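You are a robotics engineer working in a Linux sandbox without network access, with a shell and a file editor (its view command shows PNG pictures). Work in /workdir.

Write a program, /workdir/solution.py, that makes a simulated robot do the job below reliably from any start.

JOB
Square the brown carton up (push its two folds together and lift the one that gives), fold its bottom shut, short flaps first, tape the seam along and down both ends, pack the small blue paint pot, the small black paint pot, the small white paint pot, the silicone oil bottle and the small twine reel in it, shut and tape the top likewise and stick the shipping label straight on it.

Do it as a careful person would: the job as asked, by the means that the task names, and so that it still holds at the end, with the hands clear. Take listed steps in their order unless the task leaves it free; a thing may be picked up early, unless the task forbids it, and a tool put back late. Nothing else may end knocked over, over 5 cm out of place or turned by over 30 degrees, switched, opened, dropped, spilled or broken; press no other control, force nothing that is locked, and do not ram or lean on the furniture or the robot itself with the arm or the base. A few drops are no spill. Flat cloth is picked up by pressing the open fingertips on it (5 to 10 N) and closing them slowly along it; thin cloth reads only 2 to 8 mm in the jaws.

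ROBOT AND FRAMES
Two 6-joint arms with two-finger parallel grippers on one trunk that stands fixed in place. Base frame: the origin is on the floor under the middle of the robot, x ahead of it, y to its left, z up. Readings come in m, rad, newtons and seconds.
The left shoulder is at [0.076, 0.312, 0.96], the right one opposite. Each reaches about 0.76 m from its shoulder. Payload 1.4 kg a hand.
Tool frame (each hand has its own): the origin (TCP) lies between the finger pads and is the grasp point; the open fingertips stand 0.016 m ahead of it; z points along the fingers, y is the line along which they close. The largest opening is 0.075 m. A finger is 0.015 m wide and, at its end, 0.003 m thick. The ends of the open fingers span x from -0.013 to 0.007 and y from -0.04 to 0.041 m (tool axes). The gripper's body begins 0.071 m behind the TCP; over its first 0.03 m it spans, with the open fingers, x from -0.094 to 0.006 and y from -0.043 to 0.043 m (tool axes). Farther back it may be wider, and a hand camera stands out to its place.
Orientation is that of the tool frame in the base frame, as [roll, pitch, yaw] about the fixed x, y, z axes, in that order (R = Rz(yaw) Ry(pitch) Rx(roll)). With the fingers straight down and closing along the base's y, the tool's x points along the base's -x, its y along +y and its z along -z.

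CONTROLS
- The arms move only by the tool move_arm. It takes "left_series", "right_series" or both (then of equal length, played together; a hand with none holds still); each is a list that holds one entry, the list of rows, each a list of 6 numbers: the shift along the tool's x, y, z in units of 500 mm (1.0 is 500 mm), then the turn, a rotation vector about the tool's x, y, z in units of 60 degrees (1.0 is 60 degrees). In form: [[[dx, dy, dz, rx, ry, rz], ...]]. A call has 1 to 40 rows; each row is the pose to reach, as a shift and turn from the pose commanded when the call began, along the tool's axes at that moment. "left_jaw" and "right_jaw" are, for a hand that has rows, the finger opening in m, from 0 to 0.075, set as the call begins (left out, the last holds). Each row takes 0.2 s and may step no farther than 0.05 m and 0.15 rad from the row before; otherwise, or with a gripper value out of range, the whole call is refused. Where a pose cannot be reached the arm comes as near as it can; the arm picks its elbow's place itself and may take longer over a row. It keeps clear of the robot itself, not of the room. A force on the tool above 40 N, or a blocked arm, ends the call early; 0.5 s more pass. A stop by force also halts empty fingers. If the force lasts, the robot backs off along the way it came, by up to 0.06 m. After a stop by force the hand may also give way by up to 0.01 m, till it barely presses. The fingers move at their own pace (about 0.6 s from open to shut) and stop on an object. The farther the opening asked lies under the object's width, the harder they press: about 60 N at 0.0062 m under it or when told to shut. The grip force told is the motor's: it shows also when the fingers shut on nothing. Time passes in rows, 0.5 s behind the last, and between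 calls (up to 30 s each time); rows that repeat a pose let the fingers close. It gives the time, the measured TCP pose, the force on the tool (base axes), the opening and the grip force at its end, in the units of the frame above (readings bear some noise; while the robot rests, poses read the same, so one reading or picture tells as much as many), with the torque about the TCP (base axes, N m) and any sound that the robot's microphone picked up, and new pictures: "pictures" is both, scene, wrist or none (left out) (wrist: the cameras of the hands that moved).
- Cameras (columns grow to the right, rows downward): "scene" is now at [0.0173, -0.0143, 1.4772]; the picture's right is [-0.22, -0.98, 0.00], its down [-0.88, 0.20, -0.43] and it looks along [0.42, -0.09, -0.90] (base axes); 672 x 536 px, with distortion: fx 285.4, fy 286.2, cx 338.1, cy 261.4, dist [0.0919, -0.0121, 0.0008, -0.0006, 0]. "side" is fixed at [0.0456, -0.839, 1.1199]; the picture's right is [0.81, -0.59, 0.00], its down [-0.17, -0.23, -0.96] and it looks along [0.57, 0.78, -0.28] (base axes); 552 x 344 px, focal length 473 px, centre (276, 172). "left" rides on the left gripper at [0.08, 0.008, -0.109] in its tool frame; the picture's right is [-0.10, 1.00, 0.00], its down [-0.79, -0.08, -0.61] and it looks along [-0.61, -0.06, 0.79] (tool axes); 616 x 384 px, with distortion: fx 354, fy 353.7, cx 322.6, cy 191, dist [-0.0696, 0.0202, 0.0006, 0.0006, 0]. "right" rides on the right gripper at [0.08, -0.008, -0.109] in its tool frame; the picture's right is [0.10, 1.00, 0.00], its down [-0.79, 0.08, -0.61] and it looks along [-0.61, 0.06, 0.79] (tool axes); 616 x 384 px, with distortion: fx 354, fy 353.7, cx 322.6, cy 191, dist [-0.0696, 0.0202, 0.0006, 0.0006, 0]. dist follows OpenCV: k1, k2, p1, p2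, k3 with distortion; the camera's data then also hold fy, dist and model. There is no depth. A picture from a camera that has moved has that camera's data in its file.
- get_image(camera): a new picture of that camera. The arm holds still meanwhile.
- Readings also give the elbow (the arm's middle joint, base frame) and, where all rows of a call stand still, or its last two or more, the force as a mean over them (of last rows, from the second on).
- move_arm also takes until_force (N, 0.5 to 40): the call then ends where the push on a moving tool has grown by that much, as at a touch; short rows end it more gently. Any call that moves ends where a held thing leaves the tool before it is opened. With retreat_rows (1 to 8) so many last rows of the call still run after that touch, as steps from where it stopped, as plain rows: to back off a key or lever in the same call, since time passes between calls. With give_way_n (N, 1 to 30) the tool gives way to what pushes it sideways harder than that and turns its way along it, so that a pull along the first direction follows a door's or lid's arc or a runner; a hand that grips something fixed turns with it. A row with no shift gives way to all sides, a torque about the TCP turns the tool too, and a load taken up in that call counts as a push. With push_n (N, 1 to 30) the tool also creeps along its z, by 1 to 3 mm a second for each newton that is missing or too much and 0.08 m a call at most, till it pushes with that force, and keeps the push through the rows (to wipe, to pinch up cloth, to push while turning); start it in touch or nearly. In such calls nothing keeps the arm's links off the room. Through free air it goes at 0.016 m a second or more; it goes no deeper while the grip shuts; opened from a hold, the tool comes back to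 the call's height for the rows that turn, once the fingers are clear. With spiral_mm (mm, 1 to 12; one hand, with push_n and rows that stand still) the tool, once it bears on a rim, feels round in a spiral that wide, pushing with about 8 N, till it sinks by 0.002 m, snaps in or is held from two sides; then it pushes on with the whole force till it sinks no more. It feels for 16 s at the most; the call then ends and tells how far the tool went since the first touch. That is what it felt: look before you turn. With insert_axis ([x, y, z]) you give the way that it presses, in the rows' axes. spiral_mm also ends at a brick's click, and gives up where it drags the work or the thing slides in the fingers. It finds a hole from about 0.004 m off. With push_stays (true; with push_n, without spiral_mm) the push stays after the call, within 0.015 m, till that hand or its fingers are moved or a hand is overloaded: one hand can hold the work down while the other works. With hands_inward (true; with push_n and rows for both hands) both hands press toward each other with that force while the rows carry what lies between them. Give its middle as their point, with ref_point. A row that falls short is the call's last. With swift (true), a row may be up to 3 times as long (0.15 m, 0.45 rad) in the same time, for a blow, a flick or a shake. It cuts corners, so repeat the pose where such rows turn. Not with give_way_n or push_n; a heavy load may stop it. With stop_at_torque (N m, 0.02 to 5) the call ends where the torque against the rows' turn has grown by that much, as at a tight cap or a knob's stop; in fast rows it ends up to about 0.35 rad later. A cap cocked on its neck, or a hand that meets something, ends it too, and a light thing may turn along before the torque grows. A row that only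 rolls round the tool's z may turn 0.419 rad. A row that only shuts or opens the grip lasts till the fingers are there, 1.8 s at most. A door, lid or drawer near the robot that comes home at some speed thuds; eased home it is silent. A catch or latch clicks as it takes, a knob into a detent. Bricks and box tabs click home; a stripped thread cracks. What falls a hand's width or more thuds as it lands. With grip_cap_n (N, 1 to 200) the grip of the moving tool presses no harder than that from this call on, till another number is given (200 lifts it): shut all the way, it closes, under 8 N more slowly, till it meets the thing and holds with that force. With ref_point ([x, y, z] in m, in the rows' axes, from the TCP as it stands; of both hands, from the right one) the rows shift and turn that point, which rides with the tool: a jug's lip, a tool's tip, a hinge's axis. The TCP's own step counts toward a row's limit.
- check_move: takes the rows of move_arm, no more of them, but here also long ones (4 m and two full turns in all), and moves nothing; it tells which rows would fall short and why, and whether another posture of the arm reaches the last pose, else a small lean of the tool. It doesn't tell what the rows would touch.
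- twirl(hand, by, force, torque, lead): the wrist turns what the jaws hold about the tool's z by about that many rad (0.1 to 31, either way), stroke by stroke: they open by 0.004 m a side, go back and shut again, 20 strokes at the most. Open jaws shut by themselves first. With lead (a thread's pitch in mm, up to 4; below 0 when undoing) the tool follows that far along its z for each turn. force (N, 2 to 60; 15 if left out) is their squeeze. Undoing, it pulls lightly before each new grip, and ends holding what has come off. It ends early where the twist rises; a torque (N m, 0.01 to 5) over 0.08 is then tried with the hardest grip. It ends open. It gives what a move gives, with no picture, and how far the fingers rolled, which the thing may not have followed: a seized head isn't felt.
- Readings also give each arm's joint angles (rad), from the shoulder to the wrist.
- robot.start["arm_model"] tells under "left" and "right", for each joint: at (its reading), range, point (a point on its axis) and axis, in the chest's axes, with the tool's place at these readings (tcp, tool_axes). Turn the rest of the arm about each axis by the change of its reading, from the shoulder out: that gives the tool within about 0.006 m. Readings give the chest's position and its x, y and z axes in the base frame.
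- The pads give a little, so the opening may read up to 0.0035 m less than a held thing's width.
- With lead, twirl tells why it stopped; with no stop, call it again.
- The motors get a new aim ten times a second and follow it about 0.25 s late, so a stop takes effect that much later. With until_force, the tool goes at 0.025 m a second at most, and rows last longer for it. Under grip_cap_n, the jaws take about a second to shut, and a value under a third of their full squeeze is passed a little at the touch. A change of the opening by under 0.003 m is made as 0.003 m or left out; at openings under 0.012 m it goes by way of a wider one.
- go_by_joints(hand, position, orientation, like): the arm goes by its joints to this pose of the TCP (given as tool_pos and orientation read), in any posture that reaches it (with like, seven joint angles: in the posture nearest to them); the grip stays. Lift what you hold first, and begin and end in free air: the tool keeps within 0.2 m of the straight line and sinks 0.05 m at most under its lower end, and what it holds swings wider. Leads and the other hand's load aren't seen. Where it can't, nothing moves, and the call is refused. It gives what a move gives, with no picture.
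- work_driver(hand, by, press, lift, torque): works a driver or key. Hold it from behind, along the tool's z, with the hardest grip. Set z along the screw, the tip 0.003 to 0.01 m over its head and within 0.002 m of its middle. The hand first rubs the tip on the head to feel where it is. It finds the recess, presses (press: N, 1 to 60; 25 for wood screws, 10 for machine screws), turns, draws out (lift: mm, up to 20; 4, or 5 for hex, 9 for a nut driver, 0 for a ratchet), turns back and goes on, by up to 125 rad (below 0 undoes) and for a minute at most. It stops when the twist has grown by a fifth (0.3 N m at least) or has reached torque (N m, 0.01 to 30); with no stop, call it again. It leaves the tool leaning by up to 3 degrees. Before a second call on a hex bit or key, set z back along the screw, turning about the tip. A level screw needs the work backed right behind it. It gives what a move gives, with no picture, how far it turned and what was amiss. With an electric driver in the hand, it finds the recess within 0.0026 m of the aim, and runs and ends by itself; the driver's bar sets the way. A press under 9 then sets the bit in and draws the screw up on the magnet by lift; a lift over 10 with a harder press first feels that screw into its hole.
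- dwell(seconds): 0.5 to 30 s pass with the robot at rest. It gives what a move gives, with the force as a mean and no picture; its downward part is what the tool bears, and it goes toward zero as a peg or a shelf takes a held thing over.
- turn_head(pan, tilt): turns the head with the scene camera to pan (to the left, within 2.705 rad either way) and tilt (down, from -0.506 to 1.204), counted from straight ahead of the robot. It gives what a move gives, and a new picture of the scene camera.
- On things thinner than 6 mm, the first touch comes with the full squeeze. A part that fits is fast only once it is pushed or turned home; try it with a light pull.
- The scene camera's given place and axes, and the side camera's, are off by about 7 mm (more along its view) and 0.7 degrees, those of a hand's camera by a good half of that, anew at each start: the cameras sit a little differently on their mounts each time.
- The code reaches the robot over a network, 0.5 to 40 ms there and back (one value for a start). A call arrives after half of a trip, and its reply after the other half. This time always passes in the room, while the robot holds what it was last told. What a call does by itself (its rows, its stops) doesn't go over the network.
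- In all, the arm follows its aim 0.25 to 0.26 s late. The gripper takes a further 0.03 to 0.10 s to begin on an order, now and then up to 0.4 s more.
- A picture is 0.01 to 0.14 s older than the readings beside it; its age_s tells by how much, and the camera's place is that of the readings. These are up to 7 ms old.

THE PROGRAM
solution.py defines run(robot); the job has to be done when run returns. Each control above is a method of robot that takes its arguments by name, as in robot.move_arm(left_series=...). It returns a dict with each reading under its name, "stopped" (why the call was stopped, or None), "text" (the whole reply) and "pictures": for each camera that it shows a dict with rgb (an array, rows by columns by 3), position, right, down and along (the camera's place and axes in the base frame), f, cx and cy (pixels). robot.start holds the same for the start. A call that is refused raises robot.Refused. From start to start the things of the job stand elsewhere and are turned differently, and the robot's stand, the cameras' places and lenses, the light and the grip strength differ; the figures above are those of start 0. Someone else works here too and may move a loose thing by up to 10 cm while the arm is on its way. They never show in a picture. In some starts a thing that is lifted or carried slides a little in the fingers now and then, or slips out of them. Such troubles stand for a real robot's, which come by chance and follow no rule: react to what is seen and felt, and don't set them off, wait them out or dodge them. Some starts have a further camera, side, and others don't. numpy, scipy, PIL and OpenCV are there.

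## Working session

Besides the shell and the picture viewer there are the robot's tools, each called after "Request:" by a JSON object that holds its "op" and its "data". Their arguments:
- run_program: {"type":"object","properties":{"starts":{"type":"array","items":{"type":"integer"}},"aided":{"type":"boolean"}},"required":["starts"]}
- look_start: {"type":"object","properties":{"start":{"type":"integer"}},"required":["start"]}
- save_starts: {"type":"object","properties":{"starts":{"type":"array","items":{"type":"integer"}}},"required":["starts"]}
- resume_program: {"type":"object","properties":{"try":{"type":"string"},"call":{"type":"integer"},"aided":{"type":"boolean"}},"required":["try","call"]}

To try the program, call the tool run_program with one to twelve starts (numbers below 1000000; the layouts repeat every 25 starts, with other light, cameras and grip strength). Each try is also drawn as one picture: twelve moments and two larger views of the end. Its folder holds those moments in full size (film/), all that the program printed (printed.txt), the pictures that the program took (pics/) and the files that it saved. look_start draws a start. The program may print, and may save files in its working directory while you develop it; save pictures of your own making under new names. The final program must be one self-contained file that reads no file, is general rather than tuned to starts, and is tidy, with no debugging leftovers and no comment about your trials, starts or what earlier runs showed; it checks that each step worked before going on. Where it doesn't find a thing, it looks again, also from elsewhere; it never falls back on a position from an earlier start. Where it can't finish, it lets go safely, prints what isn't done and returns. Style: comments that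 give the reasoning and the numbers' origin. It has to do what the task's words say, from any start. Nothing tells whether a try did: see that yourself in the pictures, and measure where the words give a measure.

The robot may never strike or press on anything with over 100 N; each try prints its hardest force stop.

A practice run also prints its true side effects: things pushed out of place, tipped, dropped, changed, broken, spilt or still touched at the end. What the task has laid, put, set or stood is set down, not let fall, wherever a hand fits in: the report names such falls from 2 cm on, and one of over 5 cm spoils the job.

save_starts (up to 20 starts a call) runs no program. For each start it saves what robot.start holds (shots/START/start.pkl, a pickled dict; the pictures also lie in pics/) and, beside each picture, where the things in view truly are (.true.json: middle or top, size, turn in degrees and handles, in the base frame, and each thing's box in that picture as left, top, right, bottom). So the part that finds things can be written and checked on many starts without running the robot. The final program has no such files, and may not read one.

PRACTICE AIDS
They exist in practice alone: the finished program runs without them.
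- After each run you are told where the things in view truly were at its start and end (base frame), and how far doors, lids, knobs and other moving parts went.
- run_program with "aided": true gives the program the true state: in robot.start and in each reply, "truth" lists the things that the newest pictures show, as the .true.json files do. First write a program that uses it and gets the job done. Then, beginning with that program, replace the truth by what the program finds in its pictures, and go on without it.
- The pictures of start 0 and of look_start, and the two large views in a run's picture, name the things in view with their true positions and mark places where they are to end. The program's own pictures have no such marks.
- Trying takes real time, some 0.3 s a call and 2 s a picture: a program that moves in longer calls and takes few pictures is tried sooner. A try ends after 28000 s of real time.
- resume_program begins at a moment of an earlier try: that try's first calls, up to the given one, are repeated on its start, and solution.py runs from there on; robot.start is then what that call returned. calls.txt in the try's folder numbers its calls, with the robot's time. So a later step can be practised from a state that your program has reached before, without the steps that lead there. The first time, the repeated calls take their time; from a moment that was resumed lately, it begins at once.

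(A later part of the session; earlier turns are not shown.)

```bash
cd /workdir && grep -n "PUSH\|CANT" src/*.py && sed -n 1,200p src/p5_job.py
```

```text
src/p5_job.py:33:        R = carton.pose[:3, :3] @ Rx(-lean) @ Ry(CANT) @ axes([-1, 0, 0], -UP)
src/p5_job.py:88:            self.move(y, self.place[2], -PUSH * UP)
from p4_bench import *  #dev

# ---------------------------------------------------------------------------------------------
# The job's steps
# ---------------------------------------------------------------------------------------------

TRIES = 4
FLAT_FOLDS = HALF_LENGTH, -HALF_LENGTH - 2 * HALF_WIDTH  # y of the flat carton's two folds

ITEM_JAW, ITEM_GRIP = 0.07, 20  # that force carries the items and dents none
# The right hand packs with its camera to the right and raised. In the carton's right half that
# stays above the right flap. For each item: x, y in the carton and the hand's lean from the wall.
PACKING_AIM = aim(0, 9, 180)
SLOTS = (0.044, -0.076, 14), (-0.044, -0.076, -14), (0.044, -0.01, 14), (-0.01, -0.041, 0), (-0.045, -0.006, -14)
LABEL_ASIDE = -0.022  # on the near half of the top, as the card on the bench shows it


class Roller:
    """Guides the gun's roller in the plane of the seam: y along it, z up from the upper creases.

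    Tape sticks only under 3 N or more, and 8 N on a wall slide the held carton. The force readings are too
    rough for that, so the joints' springs are set for the force, with their friction allowed for.
    """
    TOP = CARD + ROLLER_RADIUS

    def __init__(self, arm, carton, grip):
        self.arm, self.carton, self.grip, self.part = arm, carton, grip, app(inv(grip), ROLLER)
        self.last, self.friction, self.steering = arm.angles, np.zeros(6), np.zeros(3)

    @staticmethod
    def pose(carton, y, z, lean=0.0):
        """The gun nose down with its roller at y, z; 3 degrees of cant keep its side off the card."""
        R = carton.pose[:3, :3] @ Rx(-lean) @ Ry(CANT) @ axes([-1, 0, 0], -UP)
        return touching(carton.point(0, y, z), R, ROLLER)

    @property
    def place(self):
        return app(inv(self.carton.pose), app(self.arm.pose, self.part)) - UP * self.carton.rim

    def move(self, y, z, push=ZERO):
        """One step toward y, z: with this push along it, and steered by the last miss across it."""
        arm, normal = self.arm, push / max(np.linalg.norm(push), 1e-9)
        # The gun leans more as it goes, as the wrist needs.
        pose = self.pose(self.carton, y, z, np.interp(y, [-0.11, -0.05, 0.04], [0, 2, 15])) @ self.grip
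        angles = arm.solve(pose)[0]
        self.friction += (abs(angles - self.last) / 0.008).clip(0, 1) * (np.sign(angles - self.last) * FRICTION
                                                                         - self.friction)
        self.last = angles
        self.steering -= 0.4 * normal * (normal @ self.steering)
        force = self.carton.pose[:3, :3] @ (push + self.steering)
        before = arm.rig.heard.count('rip')  #dev
        arm.rig.play({arm: [arm.target(pose, force, self.part, self.friction / SERVO)]}, 0.008)
        miss = self.place - [0, y, z]
        print(f'({normal[1] + normal[2]:.0f}', *(self.place * 1000).round().astype(int), end='r' * (arm.rig.heard.count('rip') - before) + ') ') if VERBOSE else 0  #dev
        if np.abs(miss).max() > 0.045:
            raise Trouble('the roller has lost the carton')
        self.steering = (self.steering - 80 * (miss - normal * (normal @ miss))).clip(-3, 3)

    def climb(self, z):
        """Set the tape on the right wall at z and roll up it on to the top. Returns y at the wall."""
        push = np.array([0, 6.0, 0])
        for share in (0.5, 1, 1):
            self.move(self.place[1], z, share * push)
            trace('push', self.carton.pose) if VERBOSE > 1 else 0  #dev
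        wall = self.place[1]
        if abs(wall + HALF_LENGTH + ROLLER_RADIUS) > 0.025:
            raise Trouble('the roller does not meet the wall')
        while self.place[2] < -0.014 and z < 0.01:
            z += 0.01 if z < -0.025 else 0.005
            self.move(wall, z, push)
            wall += (self.place[1] - wall).clip(-0.004, 0.004) / 2
        # Pushed over the edge it would spring ahead by 10 mm for each newton, so it is lifted round.
        for ahead, z in ((0, z), (0, 0.012), (0.004, self.TOP + 0.01), (0.024, self.TOP + 0.012)):
            self.move(wall + ahead, z)
        for _ in range(4):
            # It bears safely once its axle is 13 mm in from the edge; much farther, the tape would not take.
            if self.place[1] < wall + ROLLER_RADIUS + 0.013:
                self.move(wall + 0.03, self.TOP + 0.012)
        for push in (4, 8):
            self.move(max(self.place[1], wall + 0.029), self.TOP, -push * UP)
        return wall

    def run(self, end):
        start = self.place[1]
        for y in np.linspace(start, end, 2 + int(abs(end - start) / 0.014))[1:]:
            if self.place[2] < 0:
                raise Trouble('the roller has run off the top')
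            self.move(y, self.place[2], -PUSH * UP)


class Job(Workplace):
    def __init__(self, robot):
        super().__init__(robot)
        self.flat_goal = self.home = self.in_hand = self.taken_at = None
        self.turning = False  # while the carton is being turned over
        self.misses = 0  # how often the present step has gone wrong

    # ----- Squaring up -----

    def lean_at_fold(self, arm, flat):
        """How a hand best leans (heading, tilt, roll) with its fingertips at its fold, and the merit.

        The hands lean outward by about 45 degrees, so that the walls can rise between them, and
        they should face the folds as squarely as their reach allows.
        """
        boxes = self.clutter('carton')
        if arm is self.left:
            y, best = FLAT_FOLDS[0] + 0.011, (-75, 42)
            leans = itertools.product(range(-90, -29, 10), range(30, 61, 6), (-90, 90))
            boxes.append(block(flat, WALL + 2 * FLAP, 2 * HALF_LENGTH, 2 * HALF_WIDTH))
        else:
            y, best = FLAT_FOLDS[1] - 0.017, (62, 45)
            leans = itertools.product((26, 35, 44, 53, 62, 75), (38, 45), (90, -90))
        return arm.choose(leans, lambda lean: [touching(app(flat, [0, y, z]), flat[:3, :3] @ aim(*lean))
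                                               for z in (0, 0.04)], boxes, behind=0,
                          cost=lambda lean: abs(lean[0] - best[0]) / 600 + abs(lean[1] - best[1]) / 300)

    def make_room(self):
        """Lay the gun out of the way, and choose where the carton is squared and where it stands."""
        self.park()
        self.gun_rest = self.rest_for_gun()
        self.move_gun(self.gun_rest)

        def cost(flat):
            # The fingertips need bare bench at both folds; the items' mat goes up to 0.055 m beyond them.
            edge = min(app(flat, [0, y, 0])[0] for y in FLAT_FOLDS) - self.edge - 0.04
            mat = min(block(flat, WALL + 2 * FLAP, 2 * HALF_LENGTH, 1).distance(pose[:3, 3])
                      for pose in self.items.values()) - 0.07
            # Standing the carton up is easiest from x = 0.49, y = -0.18; nearer, the trunk is in the way.
            return (np.interp(flat[0, 3], [0.4, 0.43, 0.49, 0.52], [0.25, 0.05, 0, 0.03]) - 20 * min(0, edge, mat)
                    + 0.2 * abs(flat[1, 3] + 0.18) + abs(yaw_of(flat)) / 600)

        places, least = itertools.product(np.arange(0.4, 0.53, 0.03), np.arange(-0.36, -0.17, 0.015),
                                          range(-20, 21, 10)), np.inf
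        for flat in sorted((on_table(*place) for place in places if place[0] > self.edge + 0.08), key=cost):
            if cost(flat) < least:
                # The left hand counts more: it could knock an item over, the right one only nudge the gun.
                total = cost(flat) - 2 * self.lean_at_fold(self.left, flat)[1] - self.lean_at_fold(self.right, flat)[1]
                if total < least:
                    self.flat_goal, least = flat, total
        # Both hands reach all of the carton at y = -0.225. To turn, it needs a circle of 0.132 m beside the mat.
        y = min(-0.225, *(pose[1, 3] - 0.19 for pose in self.items.values()))
        # Farther to the right it has to stand nearer, for the left hand's reach.
        self.home = on_table(max(np.interp(y, [-0.29, -0.225], [0.41, 0.455]), self.edge + 0.092), y, 4)
        while self.feeder_box().distance(self.home[:3, 3] + [0.02, 0, 0.03]) < 0.15:
            self.home[1, 3] -= 0.005
        if VERBOSE: print('  rest', self.gun_rest[:2, 3].round(2), round(yaw_of(self.gun_rest)), 'flat', self.flat_goal[:2, 3], round(yaw_of(self.flat_goal)), *[(self.lean_at_fold(a, self.flat_goal)[0], np.round(a.chosen, 3)) for a in self.rig.arms], 'home', self.home[:2, 3].round(3))  #dev

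    def move_gun(self, place):
        self.take_gun(self.plain_grip(self.gun, place))
        self.put_gun(place)
        self.park(self.right)
        self.gun = self.track('tape gun', gun, self.gun, range(-30, 31, 10)).pose
        if apart(self.gun, place) > 0.025 or abs(wrapped(yaw_of(self.gun) - yaw_of(place))) > 8:
            raise Trouble('the gun does not lie where it was put')

    def put_gun_back(self):
        self.move_gun(self.gun_home)

    def slide_flat(self):
        """Press the carton flat and slide it to its place; the open fingertips hold better than the bench."""
        arm, goal = self.right, self.flat_goal

        def fingers(flat, z, square=0.0):
            top = Rx(-square) @ [0, -2 * HALF_WIDTH, 0] + [0, 2 * HALF_WIDTH - 0.08, z]
            return touching(app(flat, top), flat[:3, :3] @ aim(0, 15))

        for _ in range(4):
            self.locate_lying()
            if apart(self.lying, goal) < 0.015 and abs(yaw_of(inv(goal) @ self.lying)) < 7 and self.square < 3:
                return
            self.approach(self.locate_lying,
                          lambda: arm.travel(fingers(self.lying, 0.05, self.square), self.clutter(), jaw=0.075))
            start = self.lying
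            arm.lead([fingers(start, 0.025, self.square)])
            arm.go(fingers(start, 0.007, self.square / 2), fingers(start, 0.007), push=-8 * UP, step=0.01)
            # The bench's friction takes about half of the push, and the carton turns less than the hand.
            push = 4 * (goal - start)[:3, 3] / max(apart(goal, start), 0.015) - 8 * UP
            end = fingers(goal, 0.007) @ frame(R=Rz(np.clip(yaw_of(inv(goal) @ start), -10, 10)))
            arm.go(blend(fingers(start, 0.007), end, 0.5), end, push=push, step=0.012)
            arm.lead([end], 4, push, step=0.012)
            arm.go(moved(arm.pose, UP * 0.06), step=0.015)
            # Its creases keep some of a bend that they have had.
            self.lying, self.square = goal, max(self.square - 10, 2)
            self.park(arm)
        if apart(self.locate_lying(), goal) > 0.03 or abs(yaw_of(inv(goal) @ self.lying)) > 15:
            raise Trouble('the flat carton does not slide to its place')

    def push_folds(self):
        """Press the two folds together and lift the right one, which gives."""
        left, right = self.rig.arms
        (stop, merit), ((heading, tilt, roll), _) = (self.lean_at_fold(arm, self.lying) for arm in self.rig.arms)
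        if VERBOSE: print('   leans', stop, round(merit, 2), np.round(left.chosen, 3), heading, tilt, roll, np.round(right.chosen, 3))  #dev
        if merit < -0.45:
            raise Trouble('the left hand has no room at its fold')

        def at_left(out, z):
            return touching(app(self.lying, [0, FLAT_FOLDS[0] + out, z]), self.lying[:3, :3] @ aim(*stop))

        def at_wall(angle, along, z=0.004):
```

```bash
cd /workdir && cat rl4.py && cat build.py && wc -l src/*.py
```

```text
import sys,re,glob
for f in [g for p in sys.argv[1:] for g in sorted(glob.glob(f'runs/{p}*/out.txt'))]:
    L=open(f).read().split('\n')
    for i,l in enumerate(L):
        if ' held [' in l and not any(' held [' in x for x in L[i+1:i+3]):
            s=' '.join(L[i+1:i+22]); c=s.split('covered')[1][:5] if 'covered' in s else 'X'; s=s.split('covered')[0]; s=s.split('laid')[0]
            st=re.findall(r'\((-?\d) (-?\d+) (-?\d+) (-?\d+)(r*)\)|(snap)',s)
            k=[j for j,x in enumerate(st) if x[0]=='-1']
            if not k: continue
            print(f[5:16].replace('start',''),l.split()[0],c,' '.join('SNAP' if x[5] else f'{x[2]}/{x[3]}{x[4]}' for x in st[k[0]-2:]))
"""build.py final | build.py [VERBOSE=1] [STOP='name'] [RETRY=1] [KEEP=1]"""
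import sys,glob,re
text='\n'.join(re.sub(r'^from p\d\w+ import \*  #dev\n','',open(f).read()) for f in sorted(glob.glob('/workdir/src/p[0-9]*.py')))
if sys.argv[1:]==['final']: text=''.join(l for l in text.splitlines(True) if not l.rstrip().endswith('#dev'))
else: text+='\nVERBOSE=0; STOP=None; RETRY=0; KEEP=0\n'+'\n'.join(sys.argv[1:])+'\n'+open('/workdir/src/dev.py').read()
open('/workdir/solution.py','w').write(text); compile(text,'solution.py','exec'); print(len(text.splitlines()),'lines')
   109 src/dev.py
   565 src/p1_arm.py
   235 src/p2_picture.py
   271 src/p3_things.py
   404 src/p4_bench.py
  1038 src/p5_job.py
  2622 total
```

```bash
cd /workdir && python rl4.py 120 123 124 125 126 2>/dev/null | cut -c1-260; sed -n 200,620p src/p5_job.py
```

```text
120_26 334 X -119/21 -98/26 -102/17r -105/20 -114/14 SNAP -115/-65 -122/-59 -125/-59 -125/-57 -125/-41r -125/-33 -125/-21 -125/-17 -124/-12r -124/-5 -123/-1 -125/17 -118/19 -100/29 -102/18r -105/21 -104/22 -81/22r -61/22r -43/23r -34/23 -28/23r -11/23r 3/23 15
120_26 408  1.0  -118/19 -100/29 -102/18r -105/21 -104/22 -81/22r -61/22r -43/23r -34/23 -28/23r -11/23r 3/23 15/23r 22/23r 40/22r
120_26 500  1.0  -103/29 -97/28 -100/18r -102/21 -98/21 -85/21r -64/22r -42/22r -37/22r -27/22 -12/22r 1/22r 11/22 28/22r 36/22r
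120_26 940  1.0  -107/32 -97/26 -98/17r -99/20 -94/19r -84/20 -67/20r -47/19r -38/20 -31/20 -14/20r 1/20r 14/20r 24/20 40/20r
120_26 1047  1.0  -106/32 -98/23 -99/17r -101/20 -95/20 -86/20r -67/20r -49/20r -38/20 -30/20r -15/20r 0/20r 14/20 24/20r 41/20r
120_27 334  1.0  -107/35 -94/26 -94/18r -97/20 -91/20 -81/20r -62/20r -50/20r -37/20 -23/20r -10/20r 3/20r 11/20 27/20r 41/20r
120_27 427  1.0  -101/30 -94/28 -95/18r -97/20 -92/20r -80/20 -61/20r -43/20r -33/20r -22/20r -11/20 3/21r 14/20r 24/21 37/20r
120_27 844  1.0  -102/32 -95/29 -96/18r -99/20 -90/20r -81/20 -66/20r -46/20r -39/20r -29/19 -14/19r 0/19r 14/19r 28/19 35/19r
120_27 936  1.0  -122/25 -104/32 -104/20r -107/22 -102/23 -70/23r -66/22 -51/22r -40/22 -25/22r -15/22r 0/22r 14/22 29/22r 37/22r
120_28 314  1.0  -109/25 -102/26 -102/9 -102/12 -100/12 -89/12 -69/12r -51/13r -39/13r -30/14 -17/15r 0/15r 13/15r 25/16 39/16r
120_28 406  1.0  -126/25 -106/26 -106/11 -107/13 -105/14 -76/14r -69/14 -53/14r -38/15r -27/15 -15/16r -2/16r 9/17r 26/17r 41/17
120_28 802  1.0  -111/32 -101/26 -101/13r -102/15 -100/15 -87/15r -72/16r -53/16r -40/16r -32/17 -16/16r -1/17r 12/17r 27/18r 41/18
120_28 906  0.98 -111/31 -102/28 -100/12r -100/14 -99/14 -87/14r -74/14r -57/14r -46/14 -35/15r -24/15 -9/15r 0/16r 15/16r 28/17 39/17r
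120_34 377  1.0  -129/23 -109/33 -104/12r -105/14 -100/15 -87/15r -71/16r -52/16r -41/16 -30/16r -14/17r -2/17r 13/17 27/18r 37/18r
120_34 469  1.0  -129/24 -110/27 -107/11r -107/14 -100/14 -88/15r -73/15r -52/15r -42/15r -31/16 -14/16r -3/17r 10/17r 27/18r 37/18
120_34 955  1.0  -113/33 -104/26 -102/13r -102/15 -99/15r -89/16 -75/16r -55/16r -46/16r -38/16 -22/16r -10/16r 3/17 16/17r 26/18r 40/18r
120_34 1060  0.99 -131/25 -108/30 -104/13 -104/15r -100/15 -87/15r -73/15r -53/15r -42/15 -33/16r -16/16r -1/17r 12/17 26/17r 39/18r
120_35 293  0.99 -110/28 -103/27 -104/10 -103/13 -100/14 -88/14r -70/14 -49/14r -41/15r -27/17 -16/17r -1/18r 12/18r 24/19 42/19r
120_35 385 X -132/24 -110/28 -109/11r -116/12 -117/12 -119/13 -121/14 -122/15 SNAP
120_35 441 X -132/24 -110/28 -109/11r -116/12 -117/12 -119/13 -121/14 -122/15 SNAP -131/-55 -133/-55r -134/-56 -134/-47 -134/-32r -133/-21r -133/-16 -133/-11 -132/-5 -132/15 -128/23 -113/31 -104/26 -104/11r -106/14 -102/14 -90/15r -72/15r -51/15r -43/16r -28/1
120_35 506  0.99 -113/31 -104/26 -104/11r -106/14 -102/14 -90/15r -72/15r -51/15r -43/16r -28/16r -18/17 -3/18r 13/19r 26/19r 41/19r
120_44 365  1.0  -112/29 -104/27 -99/8 -101/10 -96/10 -83/11r -66/11r -52/11 -40/11r -30/11 -14/12r 0/12r 13/12r 27/13r 41/13
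120_44 458  1.0  -113/29 -105/28 -100/14r -101/16 -99/16r -89/16 -71/16r -52/16r -42/16r -29/17r -15/17 -1/17r 13/18r 26/18r 39/19r
120_45 426  0.23 -123/19 -103/23 -100/16 -100/18 -97/19 -78/19 -64/19 -53/20 -35/19 -23/19 SNAP -10/20 0/20 13/20 27/21 38/21
120_45 519  1.0  -112/26 -105/28 -104/9r -103/12 -100/12 -89/13r -72/13 -55/13r -40/14r -29/15 -15/16r -3/16r 10/17r 26/17 41/18r
120_45 624  1.0  -115/28 -106/29 -103/11r -101/14 -93/14r -78/14r -62/15r -51/15 -36/16r -24/16r -15/17 2/17r 13/18r 27/18r 39/19
120_53 333  1.0  -114/29 -107/29 -103/10 -104/12 -101/12 -91/13r -78/13 -59/13r -51/14 -37/14r -26/14r -11/15 1/16r 13/16r 26/16r 41/17
120_53 439  1.0  -114/28 -107/26 -105/9 -106/11 -102/12r -92/12 -75/13r -57/13r -49/13r -36/14 -24/14r -10/14r 1/15 14/15r 26/16r 40/16r
120_53 811  0.9  -131/24 -113/26 -111/7 -111/11 -105/11r -92/12 -73/12r -55/12r -47/13r -37/13 -24/14r -14/14r 1/14 16/14 23/15 40/15
120_53 904  1.0  -132/26 -113/29 -109/7r -110/10 -105/11 -92/12r -75/12r -60/12r -48/12 -36/13r -24/13r -13/14 1/14r 12/14r 26/15r 38/15
120_59 386  0.02 -120/25 -105/26 -102/18r -103/21 -98/21 -82/22 -64/22 -44/22 -36/22 -28/22 -11/22 SNAP 0/23 14/23 27/23 40/23
120_59 466  1.0  -109/29 -101/27 -99/14r -100/16 -98/17 -84/17r -71/17r -50/18r -40/18 -33/18r -13/18r -1/19r 13/19 28/19r 35/20r
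120_61 294  1.0  -123/24 -104/23 -103/14r -103/18 -102/18 -85/19r -68/19 -49/19r -37/20 -32/20r -15/20r 0/20 11/20r 27/20r 39/20r
120_61 386  1.0  -108/25 -102/25 -100/12r -100/16 -99/17 -88/18r -69/18r -43/18r -41/18r -28/19 -16/19r -3/19r 13/19r 30/19r 37/19
120_61 772  0.51 -106/31 -98/24 -97/15r -96/18 -93/18 -86/18r -68/19r -49/19r -38/19 -27/20 -17/20 -3/20 11/19 25/19 37/19
120_61 848  0.97 -109/31 -102/22 -100/14r -99/17 -96/18 -83/18r -71/18r -52/19r -40/19r -30/19 -18/19r -4/19r 12/19r 27/19 37/19r
120_61 942  1.0  -127/20 -107/25 -103/13r -102/17 -100/17 -88/18r -69/18 -49/18r -43/18 -29/19r -15/19r 0/19r 12/19 23/18r 38/18r
120_70 347  0.23 -124/20 -102/24 -100/16 -99/18 -99/19 -79/19r -64/19 -44/19 -36/20 -24/20 -11/21 -1/21 14/21 SNAP 25/22 38/22
120_70 422  0.23 -123/19 -105/23 -102/16r -102/19 -98/20 -81/20 -66/20 -46/21 -37/21 -26/21 -12/22 SNAP -1/22 12/22 26/22 38/23
120_70 498  0.37 -121/22 -101/24 -101/23r -101/27 -92/27 -84/27 -64/27 -40/27 -36/27 -27/27 -14/27 0/28 SNAP 17/27 28/28r 37/28r
123_27 309  1.0  -104/31 -93/26 -76/17r -74/18 -72/18r -63/18 -47/19r -32/18r -22/19 -13/19r 1/19r 16/19r 25/19 40/19r
123_27 401  1.0  -122/27 -99/29 -81/17r -80/20 -76/19r -68/20 -51/20r -42/20r -28/20 -14/20r -2/20r 12/20r 26/20 38/20r
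123_27 830  1.0  -102/32 -90/23 -76/17r -75/19r -68/19 -57/19r -39/19r -28/19 -17/19r -3/19r 14/18r 27/18 38/18r
123_27 920  1.0  -107/32 -96/26 -79/15r -78/17 -74/17r -63/17 -50/17r -36/17r -23/17 -12/17r 2/17r 14/18r 27/18 39/18r
123_35 329  0.15 -112/31 -104/27 -85/8 -80/11 -77/11 -69/12 -60/12 -37/12 SNAP -26/13 -11/13 -1/13 16/14 23/14 42/15
123_35 429  0.81 -112/27 -105/25 -86/7 -81/10 -76/11 -68/12r -53/12 -36/13r -25/13 -12/14r 2/14 10/15 29/15 39/16
123_43 319  0.5  -101/30 -92/25 -74/19r -73/23 -68/23r -58/22 -43/23 -28/23 -17/23 -4/23 14/23 24/23 SNAP 41/23r
123_43 393  0.49 -123/22 -100/31 -82/19rr -81/22 -69/22r -58/22 -42/22 -28/22 -17/22 -4/22 13/22 25/22 SNAP 38/22r
123_43 477  0.97 -103/31 -95/25 -77/17r -75/20 -70/20r -62/20 -44/21r -30/21 -19/22r -1/22r 11/22 23/22r 40/22r
123_43 567  0.98 -103/31 -93/24 -76/19r -74/22 -68/22 -58/22 -42/22r -31/23 -14/23r -5/23 11/23 25/23r 40/23
123_43 980  1.0  -105/31 -99/26 -85/16r -83/19 -76/19r -64/19 -52/19 -35/19r -25/19r -10/20r 0/20 12/20r 28/20r 39/21
123_43 1083  0.92 -106/29 -97/26 -82/18r -82/21 -74/21r -63/21 -49/21r -37/21r -22/21 -12/22r 2/22r 14/21 27/21r 41/22r
123_44 873  1.0  -105/31 -98/29 -80/14r -78/15 -76/16 -67/16r -52/16r -36/16r -24/16 -12/16r 2/16r 15/16r 25/16 39/17r
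123_59 377  0.81 -107/30 -102/25 -85/13 -84/16 -81/17 -71/18 SNAP -52/18r -42/18 -24/18 -17/19r 0/20 14/20r 25/21 38/21
123_59 468  0.65 -107/26 -101/28 -88/12 -86/15 -79/16 -64/16 SNAP -52/17r -38/17 -26/18 -14/19 1/19 11/19 26/20 40/20
123_59 543  0.66 -107/26 -99/28 -87/14 -85/18 -78/18 -67/18 -48/18 -39/19 -25/20 SNAP -12/20 1/21 10/21 26/21 42/21
123_59 618  0.67 -106/27 -98/29 -84/14 -83/17 -78/18 -64/18 -49/18 SNAP -40/19r -24/19r -12/20 1/20r 11/20 30/21r 36/21
123_59 693  0.66 -106/28 -99/28 -86/12 -85/15 -79/16 -63/16 -52/17 -39/17 -26/18 SNAP -12/19 0/19 10/20 28/20 37/20
123_67 901  0.95 -100/30 -92/29 -77/20r -75/23 -66/22r -55/22 -42/22r -28/22r -14/22r 1/22r 13/22 24/22r 42/22r
123_67 1004  0.93 -99/30 -93/28 -80/19r -77/22 -71/22r -57/22r -43/22 -32/22r -14/21r -2/21r 12/22 26/21r 37/22r
123_67 1427  0.97 -102/30 -93/25 -78/19r -76/22r -68/22 -59/22r -45/22 -27/21r -16/21r 0/21r 12/21 25/21r 38/21r
123_67 1530  0.99 -101/30 -93/25 -78/19r -76/23 -69/22r -58/22 -44/22r -28/22r -14/22r -2/22 12/22r 24/22r 42/21r
123_70 337  1.0  -109/32 -99/25 -85/11 -84/14r -79/14 -66/15r -52/16 -39/16r -26/17 -14/17r 1/18r 11/18r 25/19 39/19r
123_70 439  1.0  -94/28 -87/28 -73/11r -71/13 -68/14r -57/15 -37/15r -27/15r -16/15r -3/15 11/16r 24/15r 38/15r
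123_70 834  1.0  -103/32 -94/23 -80/13r -76/15 -74/16r -63/17 -47/17r -35/17r -24/17r -12/18 -1/18r 13/18r 27/18 38/18r
123_70 939  1.0  -131/24 -107/30 -89/12 -87/15r -78/16 -66/16r -50/16r -39/17r -24/18 -13/18r -2/18r 14/19r 24/19 38/19r
123_78 329  0.3  -110/31 -101/24 -85/12 -82/16 -81/16 -73/17 -52/17 -41/17 -27/17 SNAP -16/18 0/19 12/19 17/19 37/19
123_78 428  0.59 -109/29 -102/27 -86/12 -84/16 -82/16 -72/17 -54/17 SNAP -39/17r -31/18 -12/19r -2/19r 13/20r 24/20 36/21r
123_78 503  0.63 -130/21 -107/28 -88/12 -86/15 -79/16 -69/16 -53/17 SNAP -39/17r -28/18 -12/19r 0/19r 12/20 26/20 38/20
123_78 577  0.6  -107/30 -100/27 -82/14 -81/17 -80/18 -69/18 -51/18 -39/19 SNAP -29/19r -13/20 0/20r 11/21 25/21 38/21
123_84 350  1.0  -99/31 -92/26 -79/23r -77/25 -66/25r -53/25 -43/25r -25/25r -13/25r 0/25 14/25r 28/25r 41/25r
123_84 452  1.0  -103/31 -94/25 -80/20r -77/23 -69/23r -56/23r -43/23 -30/24r -14/23r 0/23r 12/24 28/24r 37/24r
123_84 862  0.93 -120/22 -98/29 -82/21r -79/25 -70/24r -68/25 -55/25 -41/25r -33/25r -14/25r 1/25r 11/25 24/24r 36/24r
123_84 965  0.96 -124/22 -99/30 -80/20r -77/23 -72/23 -61/23r -44/23 -31/23 -19/23r -1/23r 10/23r 24/23r 38/23
123_95 439  1.0  -98/26 -92/25 -82/22r -80/25 -72/25 -69/25 -53/25r -41/25r -26/25r -13/25r 0/25 12/25r 26/26r 39/25r
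123_95 542  1.0  -120/22 -98/22 -83/21r -81/24 -73/24 -70/24r -53/24r -40/25 -27/25r -11/25r -1/25r 12/25 25/25r 40/25r
123_95 939  0.97 -105/31 -96/25 -83/20r -79/23 -71/22r -61/23 -43/23r -29/23r -15/23r -4/23r 12/23r 26/23 37/23r
123_95 1030  1.0  -106/31 -99/27 -85/18r -81/21 -74/21 -63/21r -49/22r -33/22r -25/22 -12/22r 0/22r 15/22 25/22r 40/22
124_78 329  0.25 -112/31 -103/27 -103/13 -104/16 -103/16 -93/17 -75/17 -54/17 -47/17 -41/18 -29/18 SNAP -10/18 3/18 12/19 29/20 39/20
        def at_wall(angle, along, z=0.004):
            """The right fingertips that far along the right wall when it has risen by angle."""
            place = Rx(-angle) @ [0, -along, 0] + [0, -HALF_LENGTH, z]
            R = aim(heading, np.interp(angle, [40, 85, 135], [tilt, 35, 18]), roll)
            return touching(app(self.lying, place), self.lying[:3, :3] @ R)

        def hover():
            left.travel(at_left(0.011, 0.045), self.clutter(), 0, 0.015)
            # The gap between the right fingertips takes the fold's edge.
            right.travel(at_wall(0, 0.172, 0.045), self.clutter(), 0.008, 0.015)

        self.approach(self.locate_lying, hover)
        self.rig.lead([(at_left(0.011, z), at_wall(0, 0.172, z)) for z in (0.025, 0.008, -0.002)])
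        inward = self.lying[:3, 1]
        # The squeeze gives the friction that lifts the fold; as the wall rises it is eased off.
        for squeeze, angle in ((4, 0), (12, 0), (12, 12), (6, 20), (2, 40))[0 if self.square < 18 else 3:]:
            lift = inward * squeeze + UP * (1 if angle else -2)
            self.rig.play({left: [left.target(at_left(-0.001, 0.004), -inward * squeeze - 3 * UP)],
                           right: [right.target(at_wall(angle, 0.15 - angle / 13000), lift)]}, 0.012)
            trace(f'F{squeeze} a{angle}', self.lying)  #dev
        right.lead([at_wall(angle, 0.15) for angle in (55, 70, 85)], 5, step=0.012)
        trace('85', self.lying)  #dev
        # If it has only tilted up, the folds are still 0.365 m apart instead of 0.27 m.
        if np.linalg.norm(app(left.pose, TIP) - app(right.pose, TIP)) > 0.305:
            right.go(*[at_wall(angle, 0.16) for angle in (55, 30, 5)], step=0.015)
            raise Trouble('the carton has tilted instead of opening')
        # The creases spring back by 45 degrees, so they are opened that much too far. There the
        # left hand is in the way; a press on the fold keeps the carton from sliding without it.
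        right.go(at_wall(90, 0.157), push=2 * inward - 9 * UP, step=0.012)
        trace('top', self.lying)  #dev
        left.go(at_left(0.02, 0.05), at_left(0.06, 0.17), step=0.02)
        self.park(left)
        trace('free', self.lying)  #dev
        right.go(*[at_wall(angle, 0.157) for angle in (105, 120, 135)], push=-9 * UP, step=0.012)
        trace('over', self.lying)  #dev
        # On the way back 4 N balance the creases' spring, which would else shoot the carton aside.
        right.go(*[at_wall(angle, 0.157) for angle in (125, 110, 98)], push=-4 * UP, step=0.015)
        trace('back', self.lying)  #dev
        right.go(at_wall(90, 0.175), at_wall(88, 0.23), step=0.012)
        trace('off', self.lying)  #dev

    def square_up(self):
        if self.carton is not None or self.square > 68:
            return
        if self.square < 18:
            self.slide_flat()
        self.push_folds()
        self.square = 80.0
        self.park()
        self.locate_lying()
        if self.square < 68:
            raise Trouble('the carton is not square')

    def set_up(self):
        self.square_up()
        if self.carton is None:
            self.stand_up()

    def stand_up(self):
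        """Pinch the upper one of the near flaps and tip the lying carton over its far edge."""
        arm, hold = self.right, FLAP - 0.022  # from the flap's crease to the pinch
        taped = self.far_flaps.any()
        beyond = CARD if taped else FLAP
        goal = self.home @ frame([-HALF_WIDTH, 0, 0])
        goal[0, 3] = max(goal[0, 3], self.edge + 0.07)

        def pinch(slant, pulled, angle, tilt, raised=0.0):
            """For the carton pulled that far to its goal and tipped by angle, with the flap raised."""
            start = self.lying @ frame([WALL / 2 + beyond, -2 * HALF_WIDTH * np.cos(np.radians(self.square)), 0])
            edge = blend(start, goal, pulled)
            crease = edge @ frame(R=Ry(angle)) @ frame([-WALL - beyond, 0, 2 * HALF_WIDTH + 0.002], Ry(raised))
            return frame(app(crease, [-hold, 0, 0]), edge[:3, :3] @ aim(0, tilt, 90) @ Ry(slant))

        def way_in(tilt, slant):
            # The lower finger comes down behind the flap's edge and then slips under it.
            pose, back = pinch(slant, 0, 0, tilt), self.lying[:3, :3] @ [-0.04, 0, 0]
            return [moved(pose, back + UP * 0.05), moved(pose, back), pose]

        def way_up(tilt, slant):
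            # The far edge trails behind up to the angle at which the carton balances on it: 59 degrees,
            # or 38 with that end shut.
            stages = ((1, 24, 54), (1, 36, 44)) if taped else ((0.6, 36, 42), (1, 45, 24))
            return [pinch(slant, *stage, 12 if taped else 15) for stage in ((0.05, 18, min(tilt + 4, 68)), *stages)]

        def way_over(tilt, slant):
            return [pinch(slant, 1, angle, min(tilt, max(84 - angle, 24))) for angle in (48, 60, 75, 92)]

        # The hand may slant in the flap's plane, which keeps the wrist off the trunk.
        tilt, slant = arm.choose(itertools.product((70, 62, 54, 46), range(-30, 31, 10)),
< truncated lines 169-219 >
...ace = way
            return frame(app(carton.flap(side, angle), [0, place, FLAP - 0.015]),
                         carton.flap(side, hand or angle)[:3, :3] @ Rx(slant) @ aim(0, 0, roll))

        def poses(way):
            astride = pinching(way, carton.flaps[side] + 14, 45)
            return [moved(astride, UP * 0.07), astride, pinching(way, 45), pinching(way, 75 if side == FAR else 45)]

        # The far flap is taken from the right, clear of the near flap and of the left hand.
        ways = (itertools.product((35, 40, 45, 50), [90], [-0.08]) if side == FAR else
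                itertools.product(range(-40, 41, 10), (-90, 90), np.arange(-3, 4) * 0.01))
        plates = carton.plates(carton.pose, carton.square, *carton.flaps)
        way = arm.choose(ways, poses, [] if side == FAR else plates[:3 * side + 1] + plates[3 * side + 2:], 0.06,
                         cost=lambda way: -way[0] / 1000 if side == FAR else abs(way[0]) / 1000 + abs(way[2]) / 2)[0]
        if VERBOSE: print('   way', side, way, np.round(arm.chosen, 3))  #dev
        self.approach(self.locate_carton, lambda: arm.travel(poses(way)[0], self.clutter(), 0.07, 0.015))
        over, astride, bent, _ = poses(way)
        arm.lead([blend(over, astride, 0.6), astride], 4)
        for share, jaw in ((0.4, 0.04), (0.8, 0.02), (1, 0.004)):
            arm.lead([blend(astride, bent, share)], 4, jaw=jaw)
        trace(f'bent {arm.squeeze}', carton.pose)  #dev
        carton.flaps[side] = 45
        return lambda angle, hand=None: pinching(way, angle, hand)

    def release_flap(self, side, pinching, rest):
        """Let a pinched flap spring back to its rest, and draw the fingers off it without a touch."""
        arm, loose = self.right, pinching(rest, 45)
        arm.go(pinching(45), step=0.012)
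        arm.grip(0.03)
        arm.go(loose, jaw=0.03 + (45 - min(rest, 45)) * 0.0017, step=0.01)
        out = moved(loose, 0.05 * self.carton.flap(side, 40)[:3, 2])
        arm.go(out, moved(out, UP * 0.05), step=0.02)
        trace('left', self.carton.pose)  #dev
        self.carton.flaps[side] = rest

    def start_flap(self, side):
        """Bend a short flap in so far that it can be pressed down from above."""
        if self.carton.flaps[side] < 12:
            if side == LEFT and self.carton.rim == UPRIGHT or self.misses:
                self.spread_near_flap()
            self.release_flap(side, self.pinch_flap(side), STARTED)
            # On its way in between the long flaps it has pulled the carton halfway square.
            self.carton.square = (self.carton.square + 90) / 2

    def crease_flap(self, side):
        """Fold a short flap on down into the carton, so far that it springs back only to shut."""
        arm, carton, k = self.right, self.carton, 1 if side == LEFT else -1

        def shape(angle):
            # On its way down between the long walls the flap pulls the carton square.
            return Standing(carton.pose, carton.rim, np.interp(angle, [10, 110], [carton.square, 88]))

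        def pressing(angle):
            lean = np.interp(angle, [56, 110], [35, 0])
            R = shape(angle).flap(side)[:3, :3] @ Rz(-90 * k) @ Rx(lean * k) @ aim(0, 10)
            return shape(angle).folding(side, angle, R, 0.033 * k, edges=OPEN_EDGE * [1, k, 1])

        self.start_flap(side)
        angles = carton.way_down(side, 56)
        self.hover_over(arm, lambda: pressing(angles[0]), 0.075)
        arm.lead([moved(pressing(angles[0]), UP * 0.012), *map(pressing, angles)], 9)
        trace('56', carton.pose)  #dev
        if arm.pose[2, 3] > pressing(56)[2, 3] + 0.022:
            carton.flaps[side] = 0
            raise Trouble('a flap does not bend')
        arm.lead([pressing(angle) for angle in range(64, 129, 8)], 12)
        trace('128', carton.pose)  #dev
        # The other finger comes down outside the wall. 11 mm between them make 170 degrees.
        astride = touching(app(shape(128).flap(side), [-0.008, 0.033 * k, -0.036]), pressing(128)[:3, :3])
        for share in (0.25, 0.5, 0.75, 1):
            arm.lead([blend(pressing(128), astride, share)], 12, jaw=0.075 - 0.05 * share)
        arm.grip(0.011)
        caught = arm.squeeze > 0.7  # the crease pushes back with 2 N
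        trace(f'pinched {arm.squeeze}', carton.pose)  #dev
        arm.grip(0.04)
        arm.go(moved(arm.pose, UP * 0.02), jaw=0.06, step=0.01)
        arm.go(moved(arm.pose, UP * 0.12), step=0.02)
        trace('out', carton.pose)  #dev
        if not caught:
            raise Trouble('the flap has slipped past the fingers')
        carton.flaps[side], carton.square = 95, 88

    def fold(self, arm, side, poses_of):
        """Push a flap down through poses that lie 8 degrees apart, and hold it there."""
        carton, poses = self.carton, poses_of()
        arm.lead([moved(poses[0], UP * 0.012), *poses[:-7]], 10)
        trace('half', carton.pose)  #dev
        # Up to here the push is mostly sideways, and the carton may have slid by 15 mm.
        carton.flaps[side] = max(carton.flaps[side], 30)
        self.locate_carton(True, free=[])
        arm.lead(poses_of()[-7:], 12)
        trace('down', carton.pose)  #dev
        if app(arm.pose, TIP)[2] > carton.point(0, 0, 0.024)[2]:
            raise Trouble('a flap does not go down')
        carton.flaps[side] = 90

    def hold_right_flap(self):
        """Over the packed things the right flap cannot be creased, so the right hand holds it shut."""
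        carton = self.carton

        def poses():
            # At the end the hand swings round to the right, out of the near flap's way.
            first, last = frame(R=carton.aim(-40, 17, -120)), frame(R=carton.aim(35, 18, -55))
            return ([carton.folding(RIGHT, angle, first[:3, :3], 0.035) for angle in carton.way_down(RIGHT, 88)]
                    + [touching(app(carton.flap(RIGHT, angle), [0, 0.035, 0.056]), blend(first, last, share)[:3, :3])
                       for angle, share in ((92, 0.5), (96, 1))])

        self.start_flap(RIGHT)
        self.hover_over(self.right, lambda: poses()[0])
        self.fold(self.right, RIGHT, poses)

    def fold_near_flap(self):
        """The left hand folds it, while the right one holds the right flap shut or the far one still."""
        left, right, carton = self.left, self.right, self.carton

        def poses():
            return [carton.folding(NEAR, angle, carton.aim(-80, 52, -90), -0.045)
                    for angle in (*carton.way_down(NEAR, 88), 92, 92)]

        holding, pinching = carton.rim == UPRIGHT and carton.flaps[NEAR] < 25, None
        if holding:
            carton.flaps[RIGHT] = min(carton.flaps[RIGHT], SPRUNG)
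            self.hold_right_flap()
        elif carton.flaps[FAR] < FOLDED:
            pinching = self.pinch_flap(FAR)
        self.locate_carton(True, free=[left])
        way = poses()
        left.travel(moved(way[0], UP * 0.035), self.clutter(), 0, 0.015)
        self.fold(left, NEAR, poses)
        left.go(way[-6], moved(way[-9], UP * 0.06), step=0.02)
        carton.flaps[NEAR] = SPRUNG
        self.park(left)
        if pinching:
            self.locate_carton(True, free=[left])
            self.fold_far_flap(pinching)
        elif holding:
            right.go(moved(right.pose, [0, -0.02, 0.12]))

    def fold_far_flap(self, pinching=None):
        pinching = pinching or self.pinch_flap(FAR)
        # At 80 degrees the lower finger meets the short flap.
        self.right.lead([pinching(angle) for angle in (56, 68, 80, 80)], 6, step=0.012)
        trace('far', self.carton.pose)  #dev
        self.right.go(pinching(62), step=0.012)
        self.release_flap(FAR, pinching, SPRUNG - 6)

    def fold_flaps(self):
        """Fold those flaps that stand open, the short ones first."""
        carton = self.carton
        steps = [(LEFT, lambda: self.crease_flap(LEFT)), (RIGHT, lambda: self.crease_flap(RIGHT)),
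                 (NEAR, self.fold_near_flap), (FAR, self.fold_far_flap)]
        for side, step in steps:
            # Over the packed things the right flap is folded together with the near one.
            if (side in carton.in_view() and carton.flaps[side] < (70 if side % 2 else FOLDED)
                    and (side != RIGHT or carton.rim == BOTTOM_UP)):
                self.place_carton(self.home, 0.035 if carton.rim == UPRIGHT or side != LEFT else 0.045)
                step()
                self.park()
                self.locate_carton()
                if carton.flaps[side] < 30:
                    raise Trouble('a flap still stands open')

    def press_flaps(self):
        """The shut right fingers lie across both long flaps and press them down near the right end.

        The flaps' sideways pushes cancel, so that the empty carton stays where it is.
        """
        arm, carton = self.right, self.carton

        def poses(lean):
            heights = *np.linspace(FLAP * np.cos(np.radians(carton.flaps[FAR])), CARD, 6), CARD
            # The near flap's edge does not slide along the fingers, so they follow its arc.
            return [touching(carton.point(np.interp(z, [CARD, 0.02, 0.04], [0.06, 0.055, 0.042]), -0.055, z),
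                             carton.aim(*lean, -90)) for z in heights]

        lean = arm.choose(itertools.product((0, 10, 20, 30), (50, 55, 60)), lambda lean: poses(lean)[::6],
                          cost=lambda lean: abs(lean[0] - 20) / 1000 + abs(lean[1] - 55) / 500)[0]
        if VERBOSE: print('   bar lean', lean, np.round(arm.chosen, 3))  #dev
        self.hover_over(arm, lambda: poses(lean)[0])
        arm.lead(poses(lean), 8)
        trace('bar', carton.pose)  #dev
        if app(arm.pose, TIP)[2] > carton.point(0, 0, 0.024)[2]:
            raise Trouble('the long flaps do not go down')
        carton.flaps[[NEAR, FAR]] = 78

    def hold_flaps(self):
        """Each left fingertip keeps one long flap down near the left end, with 10 N between them.

        Sprung flaps lie too far apart to be caught by them, so the right hand presses them down first.
        """
        arm, carton, opening = self.left, self.carton, 0.044

        def poses():
            # Leaning less, the hand would not reach; from 50 degrees on the fingertips lose their hold.
            return [touching(app(carton.flap(NEAR, angle), [0, -0.072, 0.055]), carton.aim(-68, 37),
                             HEEL - [0, opening / 2, 0]) for angle in (*carton.way_down(NEAR, 88), 92, 92)]

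        sprung = carton.flaps[FAR] < 70
        if sprung:
            self.press_flaps()
        self.approach(lambda near: self.locate_carton(near, [arm]) if near else carton.pose,
                      lambda: arm.travel(moved(poses()[0], UP * 0.035), self.clutter(), opening, 0.015))
        arm.lead([moved(poses()[0], UP * 0.012), *poses()], 12, part=HEEL)
        # The push to the right stands against the roller's.
        arm.go(arm.pose, push=carton.pose[:3, :3] @ [0, -2.5, -10], part=HEEL, step=0.01)
        trace(f'held {np.degrees(np.arccos(-arm.pose[2, 2])):.0f}', carton.pose)  #dev
        # The short flaps under them may keep them 10 degrees up, till the roller comes.
        if app(arm.pose, HEEL)[2] > carton.point(0, 0, 0.027)[2]:
            raise Trouble('the long flaps do not go down')
        carton.flaps = SHUT.copy()
        if sprung:
            self.right.go(moved(self.right.pose, UP * 0.05), step=0.015)
            self.park(self.right)
        self.locate_carton(True, free=[self.right])
        if carton.flaps.min() < 70:
            raise Trouble('a flap still stands open')
        x, y, _ = app(inv(carton.pose) @ arm.pose, HEEL)
        if abs(x) > 0.014 or not 0.045 < y < 0.095:
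            raise Trouble('the carton has slid from under the fingers')

    # ----- Taping -----

    def tape_half(self):
        """Lay a strip from halfway down the right wall, over the edge, to 40 mm past the middle.

        The gun cannot be brought down the left wall, so the carton is turned round for the other half.
        """
        left, right, carton = self.left, self.right, self.carton
        self.fold_flaps()
        self.place_carton(self.home, 0.025)
        self.hold_flaps()
        self.take_gun(WORKING_GRIP, free=[right])
        right.travel(Roller.pose(carton, -0.16, 0.01) @ self.grip, self.clutter())
        trace_gun('there')  #dev
        right.lead([Roller.pose(carton, -0.16, 0.01) @ self.grip] * 2, 12)
        grip = self.see_gun_in_hand()
        # The wall is 101 mm high, and the top's strip has to begin on bare card, above the bottom's.
        start = -0.05 if carton.rim == BOTTOM_UP else -0.045
        right.lead([Roller.pose(carton, -0.135, z) @ grip for z in (-0.025, start, start)], 12)
        self.rig.heard, roller = '', Roller(right, carton, grip)
        wall = roller.climb(start)
        trace('corner', carton.pose)  #dev
        roller.run(wall + 0.06)
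        # By now the tape holds the flaps, and the gun needs the left hand's place.
        left.go(left.pose, moved(left.pose, carton.pose[:3, :3] @ [0, 0.07, 0.02]), step=0.02)
        self.park(left)
        roller.run(0.04)
        trace('laid', carton.pose)  #dev
        # Lifting the gun draws the tape across the blade.
        right.go(*[Roller.pose(carton, 0.04, z, 15) @ grip for z in (0.045, 0.14)], step=0.015)
        if VERBOSE: print('   heard', self.rig.heard.count('rip'), self.rig.heard.count('snap'))  #dev
        trace_gun('cut')  #dev
        self.put_gun(self.gun_rest)
        self.park()
        self.locate_carton()
        self.check_tape()

    def check_tape(self):
        carton, picture = self.carton, self.look_at_end()
        taped = self.tape_on_end(picture)
        # The strip is 48 mm wide: 12 grid places, so 72 of them are 24 mm of its length.
        if (taped[:, 1] > carton.rim - 0.04).sum() < 72:
            raise Trouble('the tape does not run down the end')
        seam = app(carton.pose, cuboid((-0.006, 0.006), np.arange(-0.095, 0.01, 0.005), [carton.rim + CARD]))
        for each in (picture, self.eye.scene()):
            # Where the tape mirrors a lamp it shows neither its own colour nor the card's.
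            covered = each.at(np.maximum(each.layer('tape'), 1 - each.layer('card')), each.project(seam)).mean()
            print('   covered', round(covered, 2))  #dev
            if covered > 0.75:
                return
        raise Trouble('the tape does not cover the seam')

    # ----- Packing -----

    def grasp(self, arm, item, foot, tilts=None):
        """The best tool pose on the top of an item that stands at foot, and its merit."""
        top = foot[:3, 3] + UP * item.grip
        if arm is self.right:
            # A lean across the fingers gains reach; as they shut, the item rocks into line with them.
            options = [(Rz(heading) @ Rx(lean) @ PACKING_AIM, lean / 150)
                       for heading in range(-120, -14, 15) for lean in (0, 5, 10, 15)]
        else:
```

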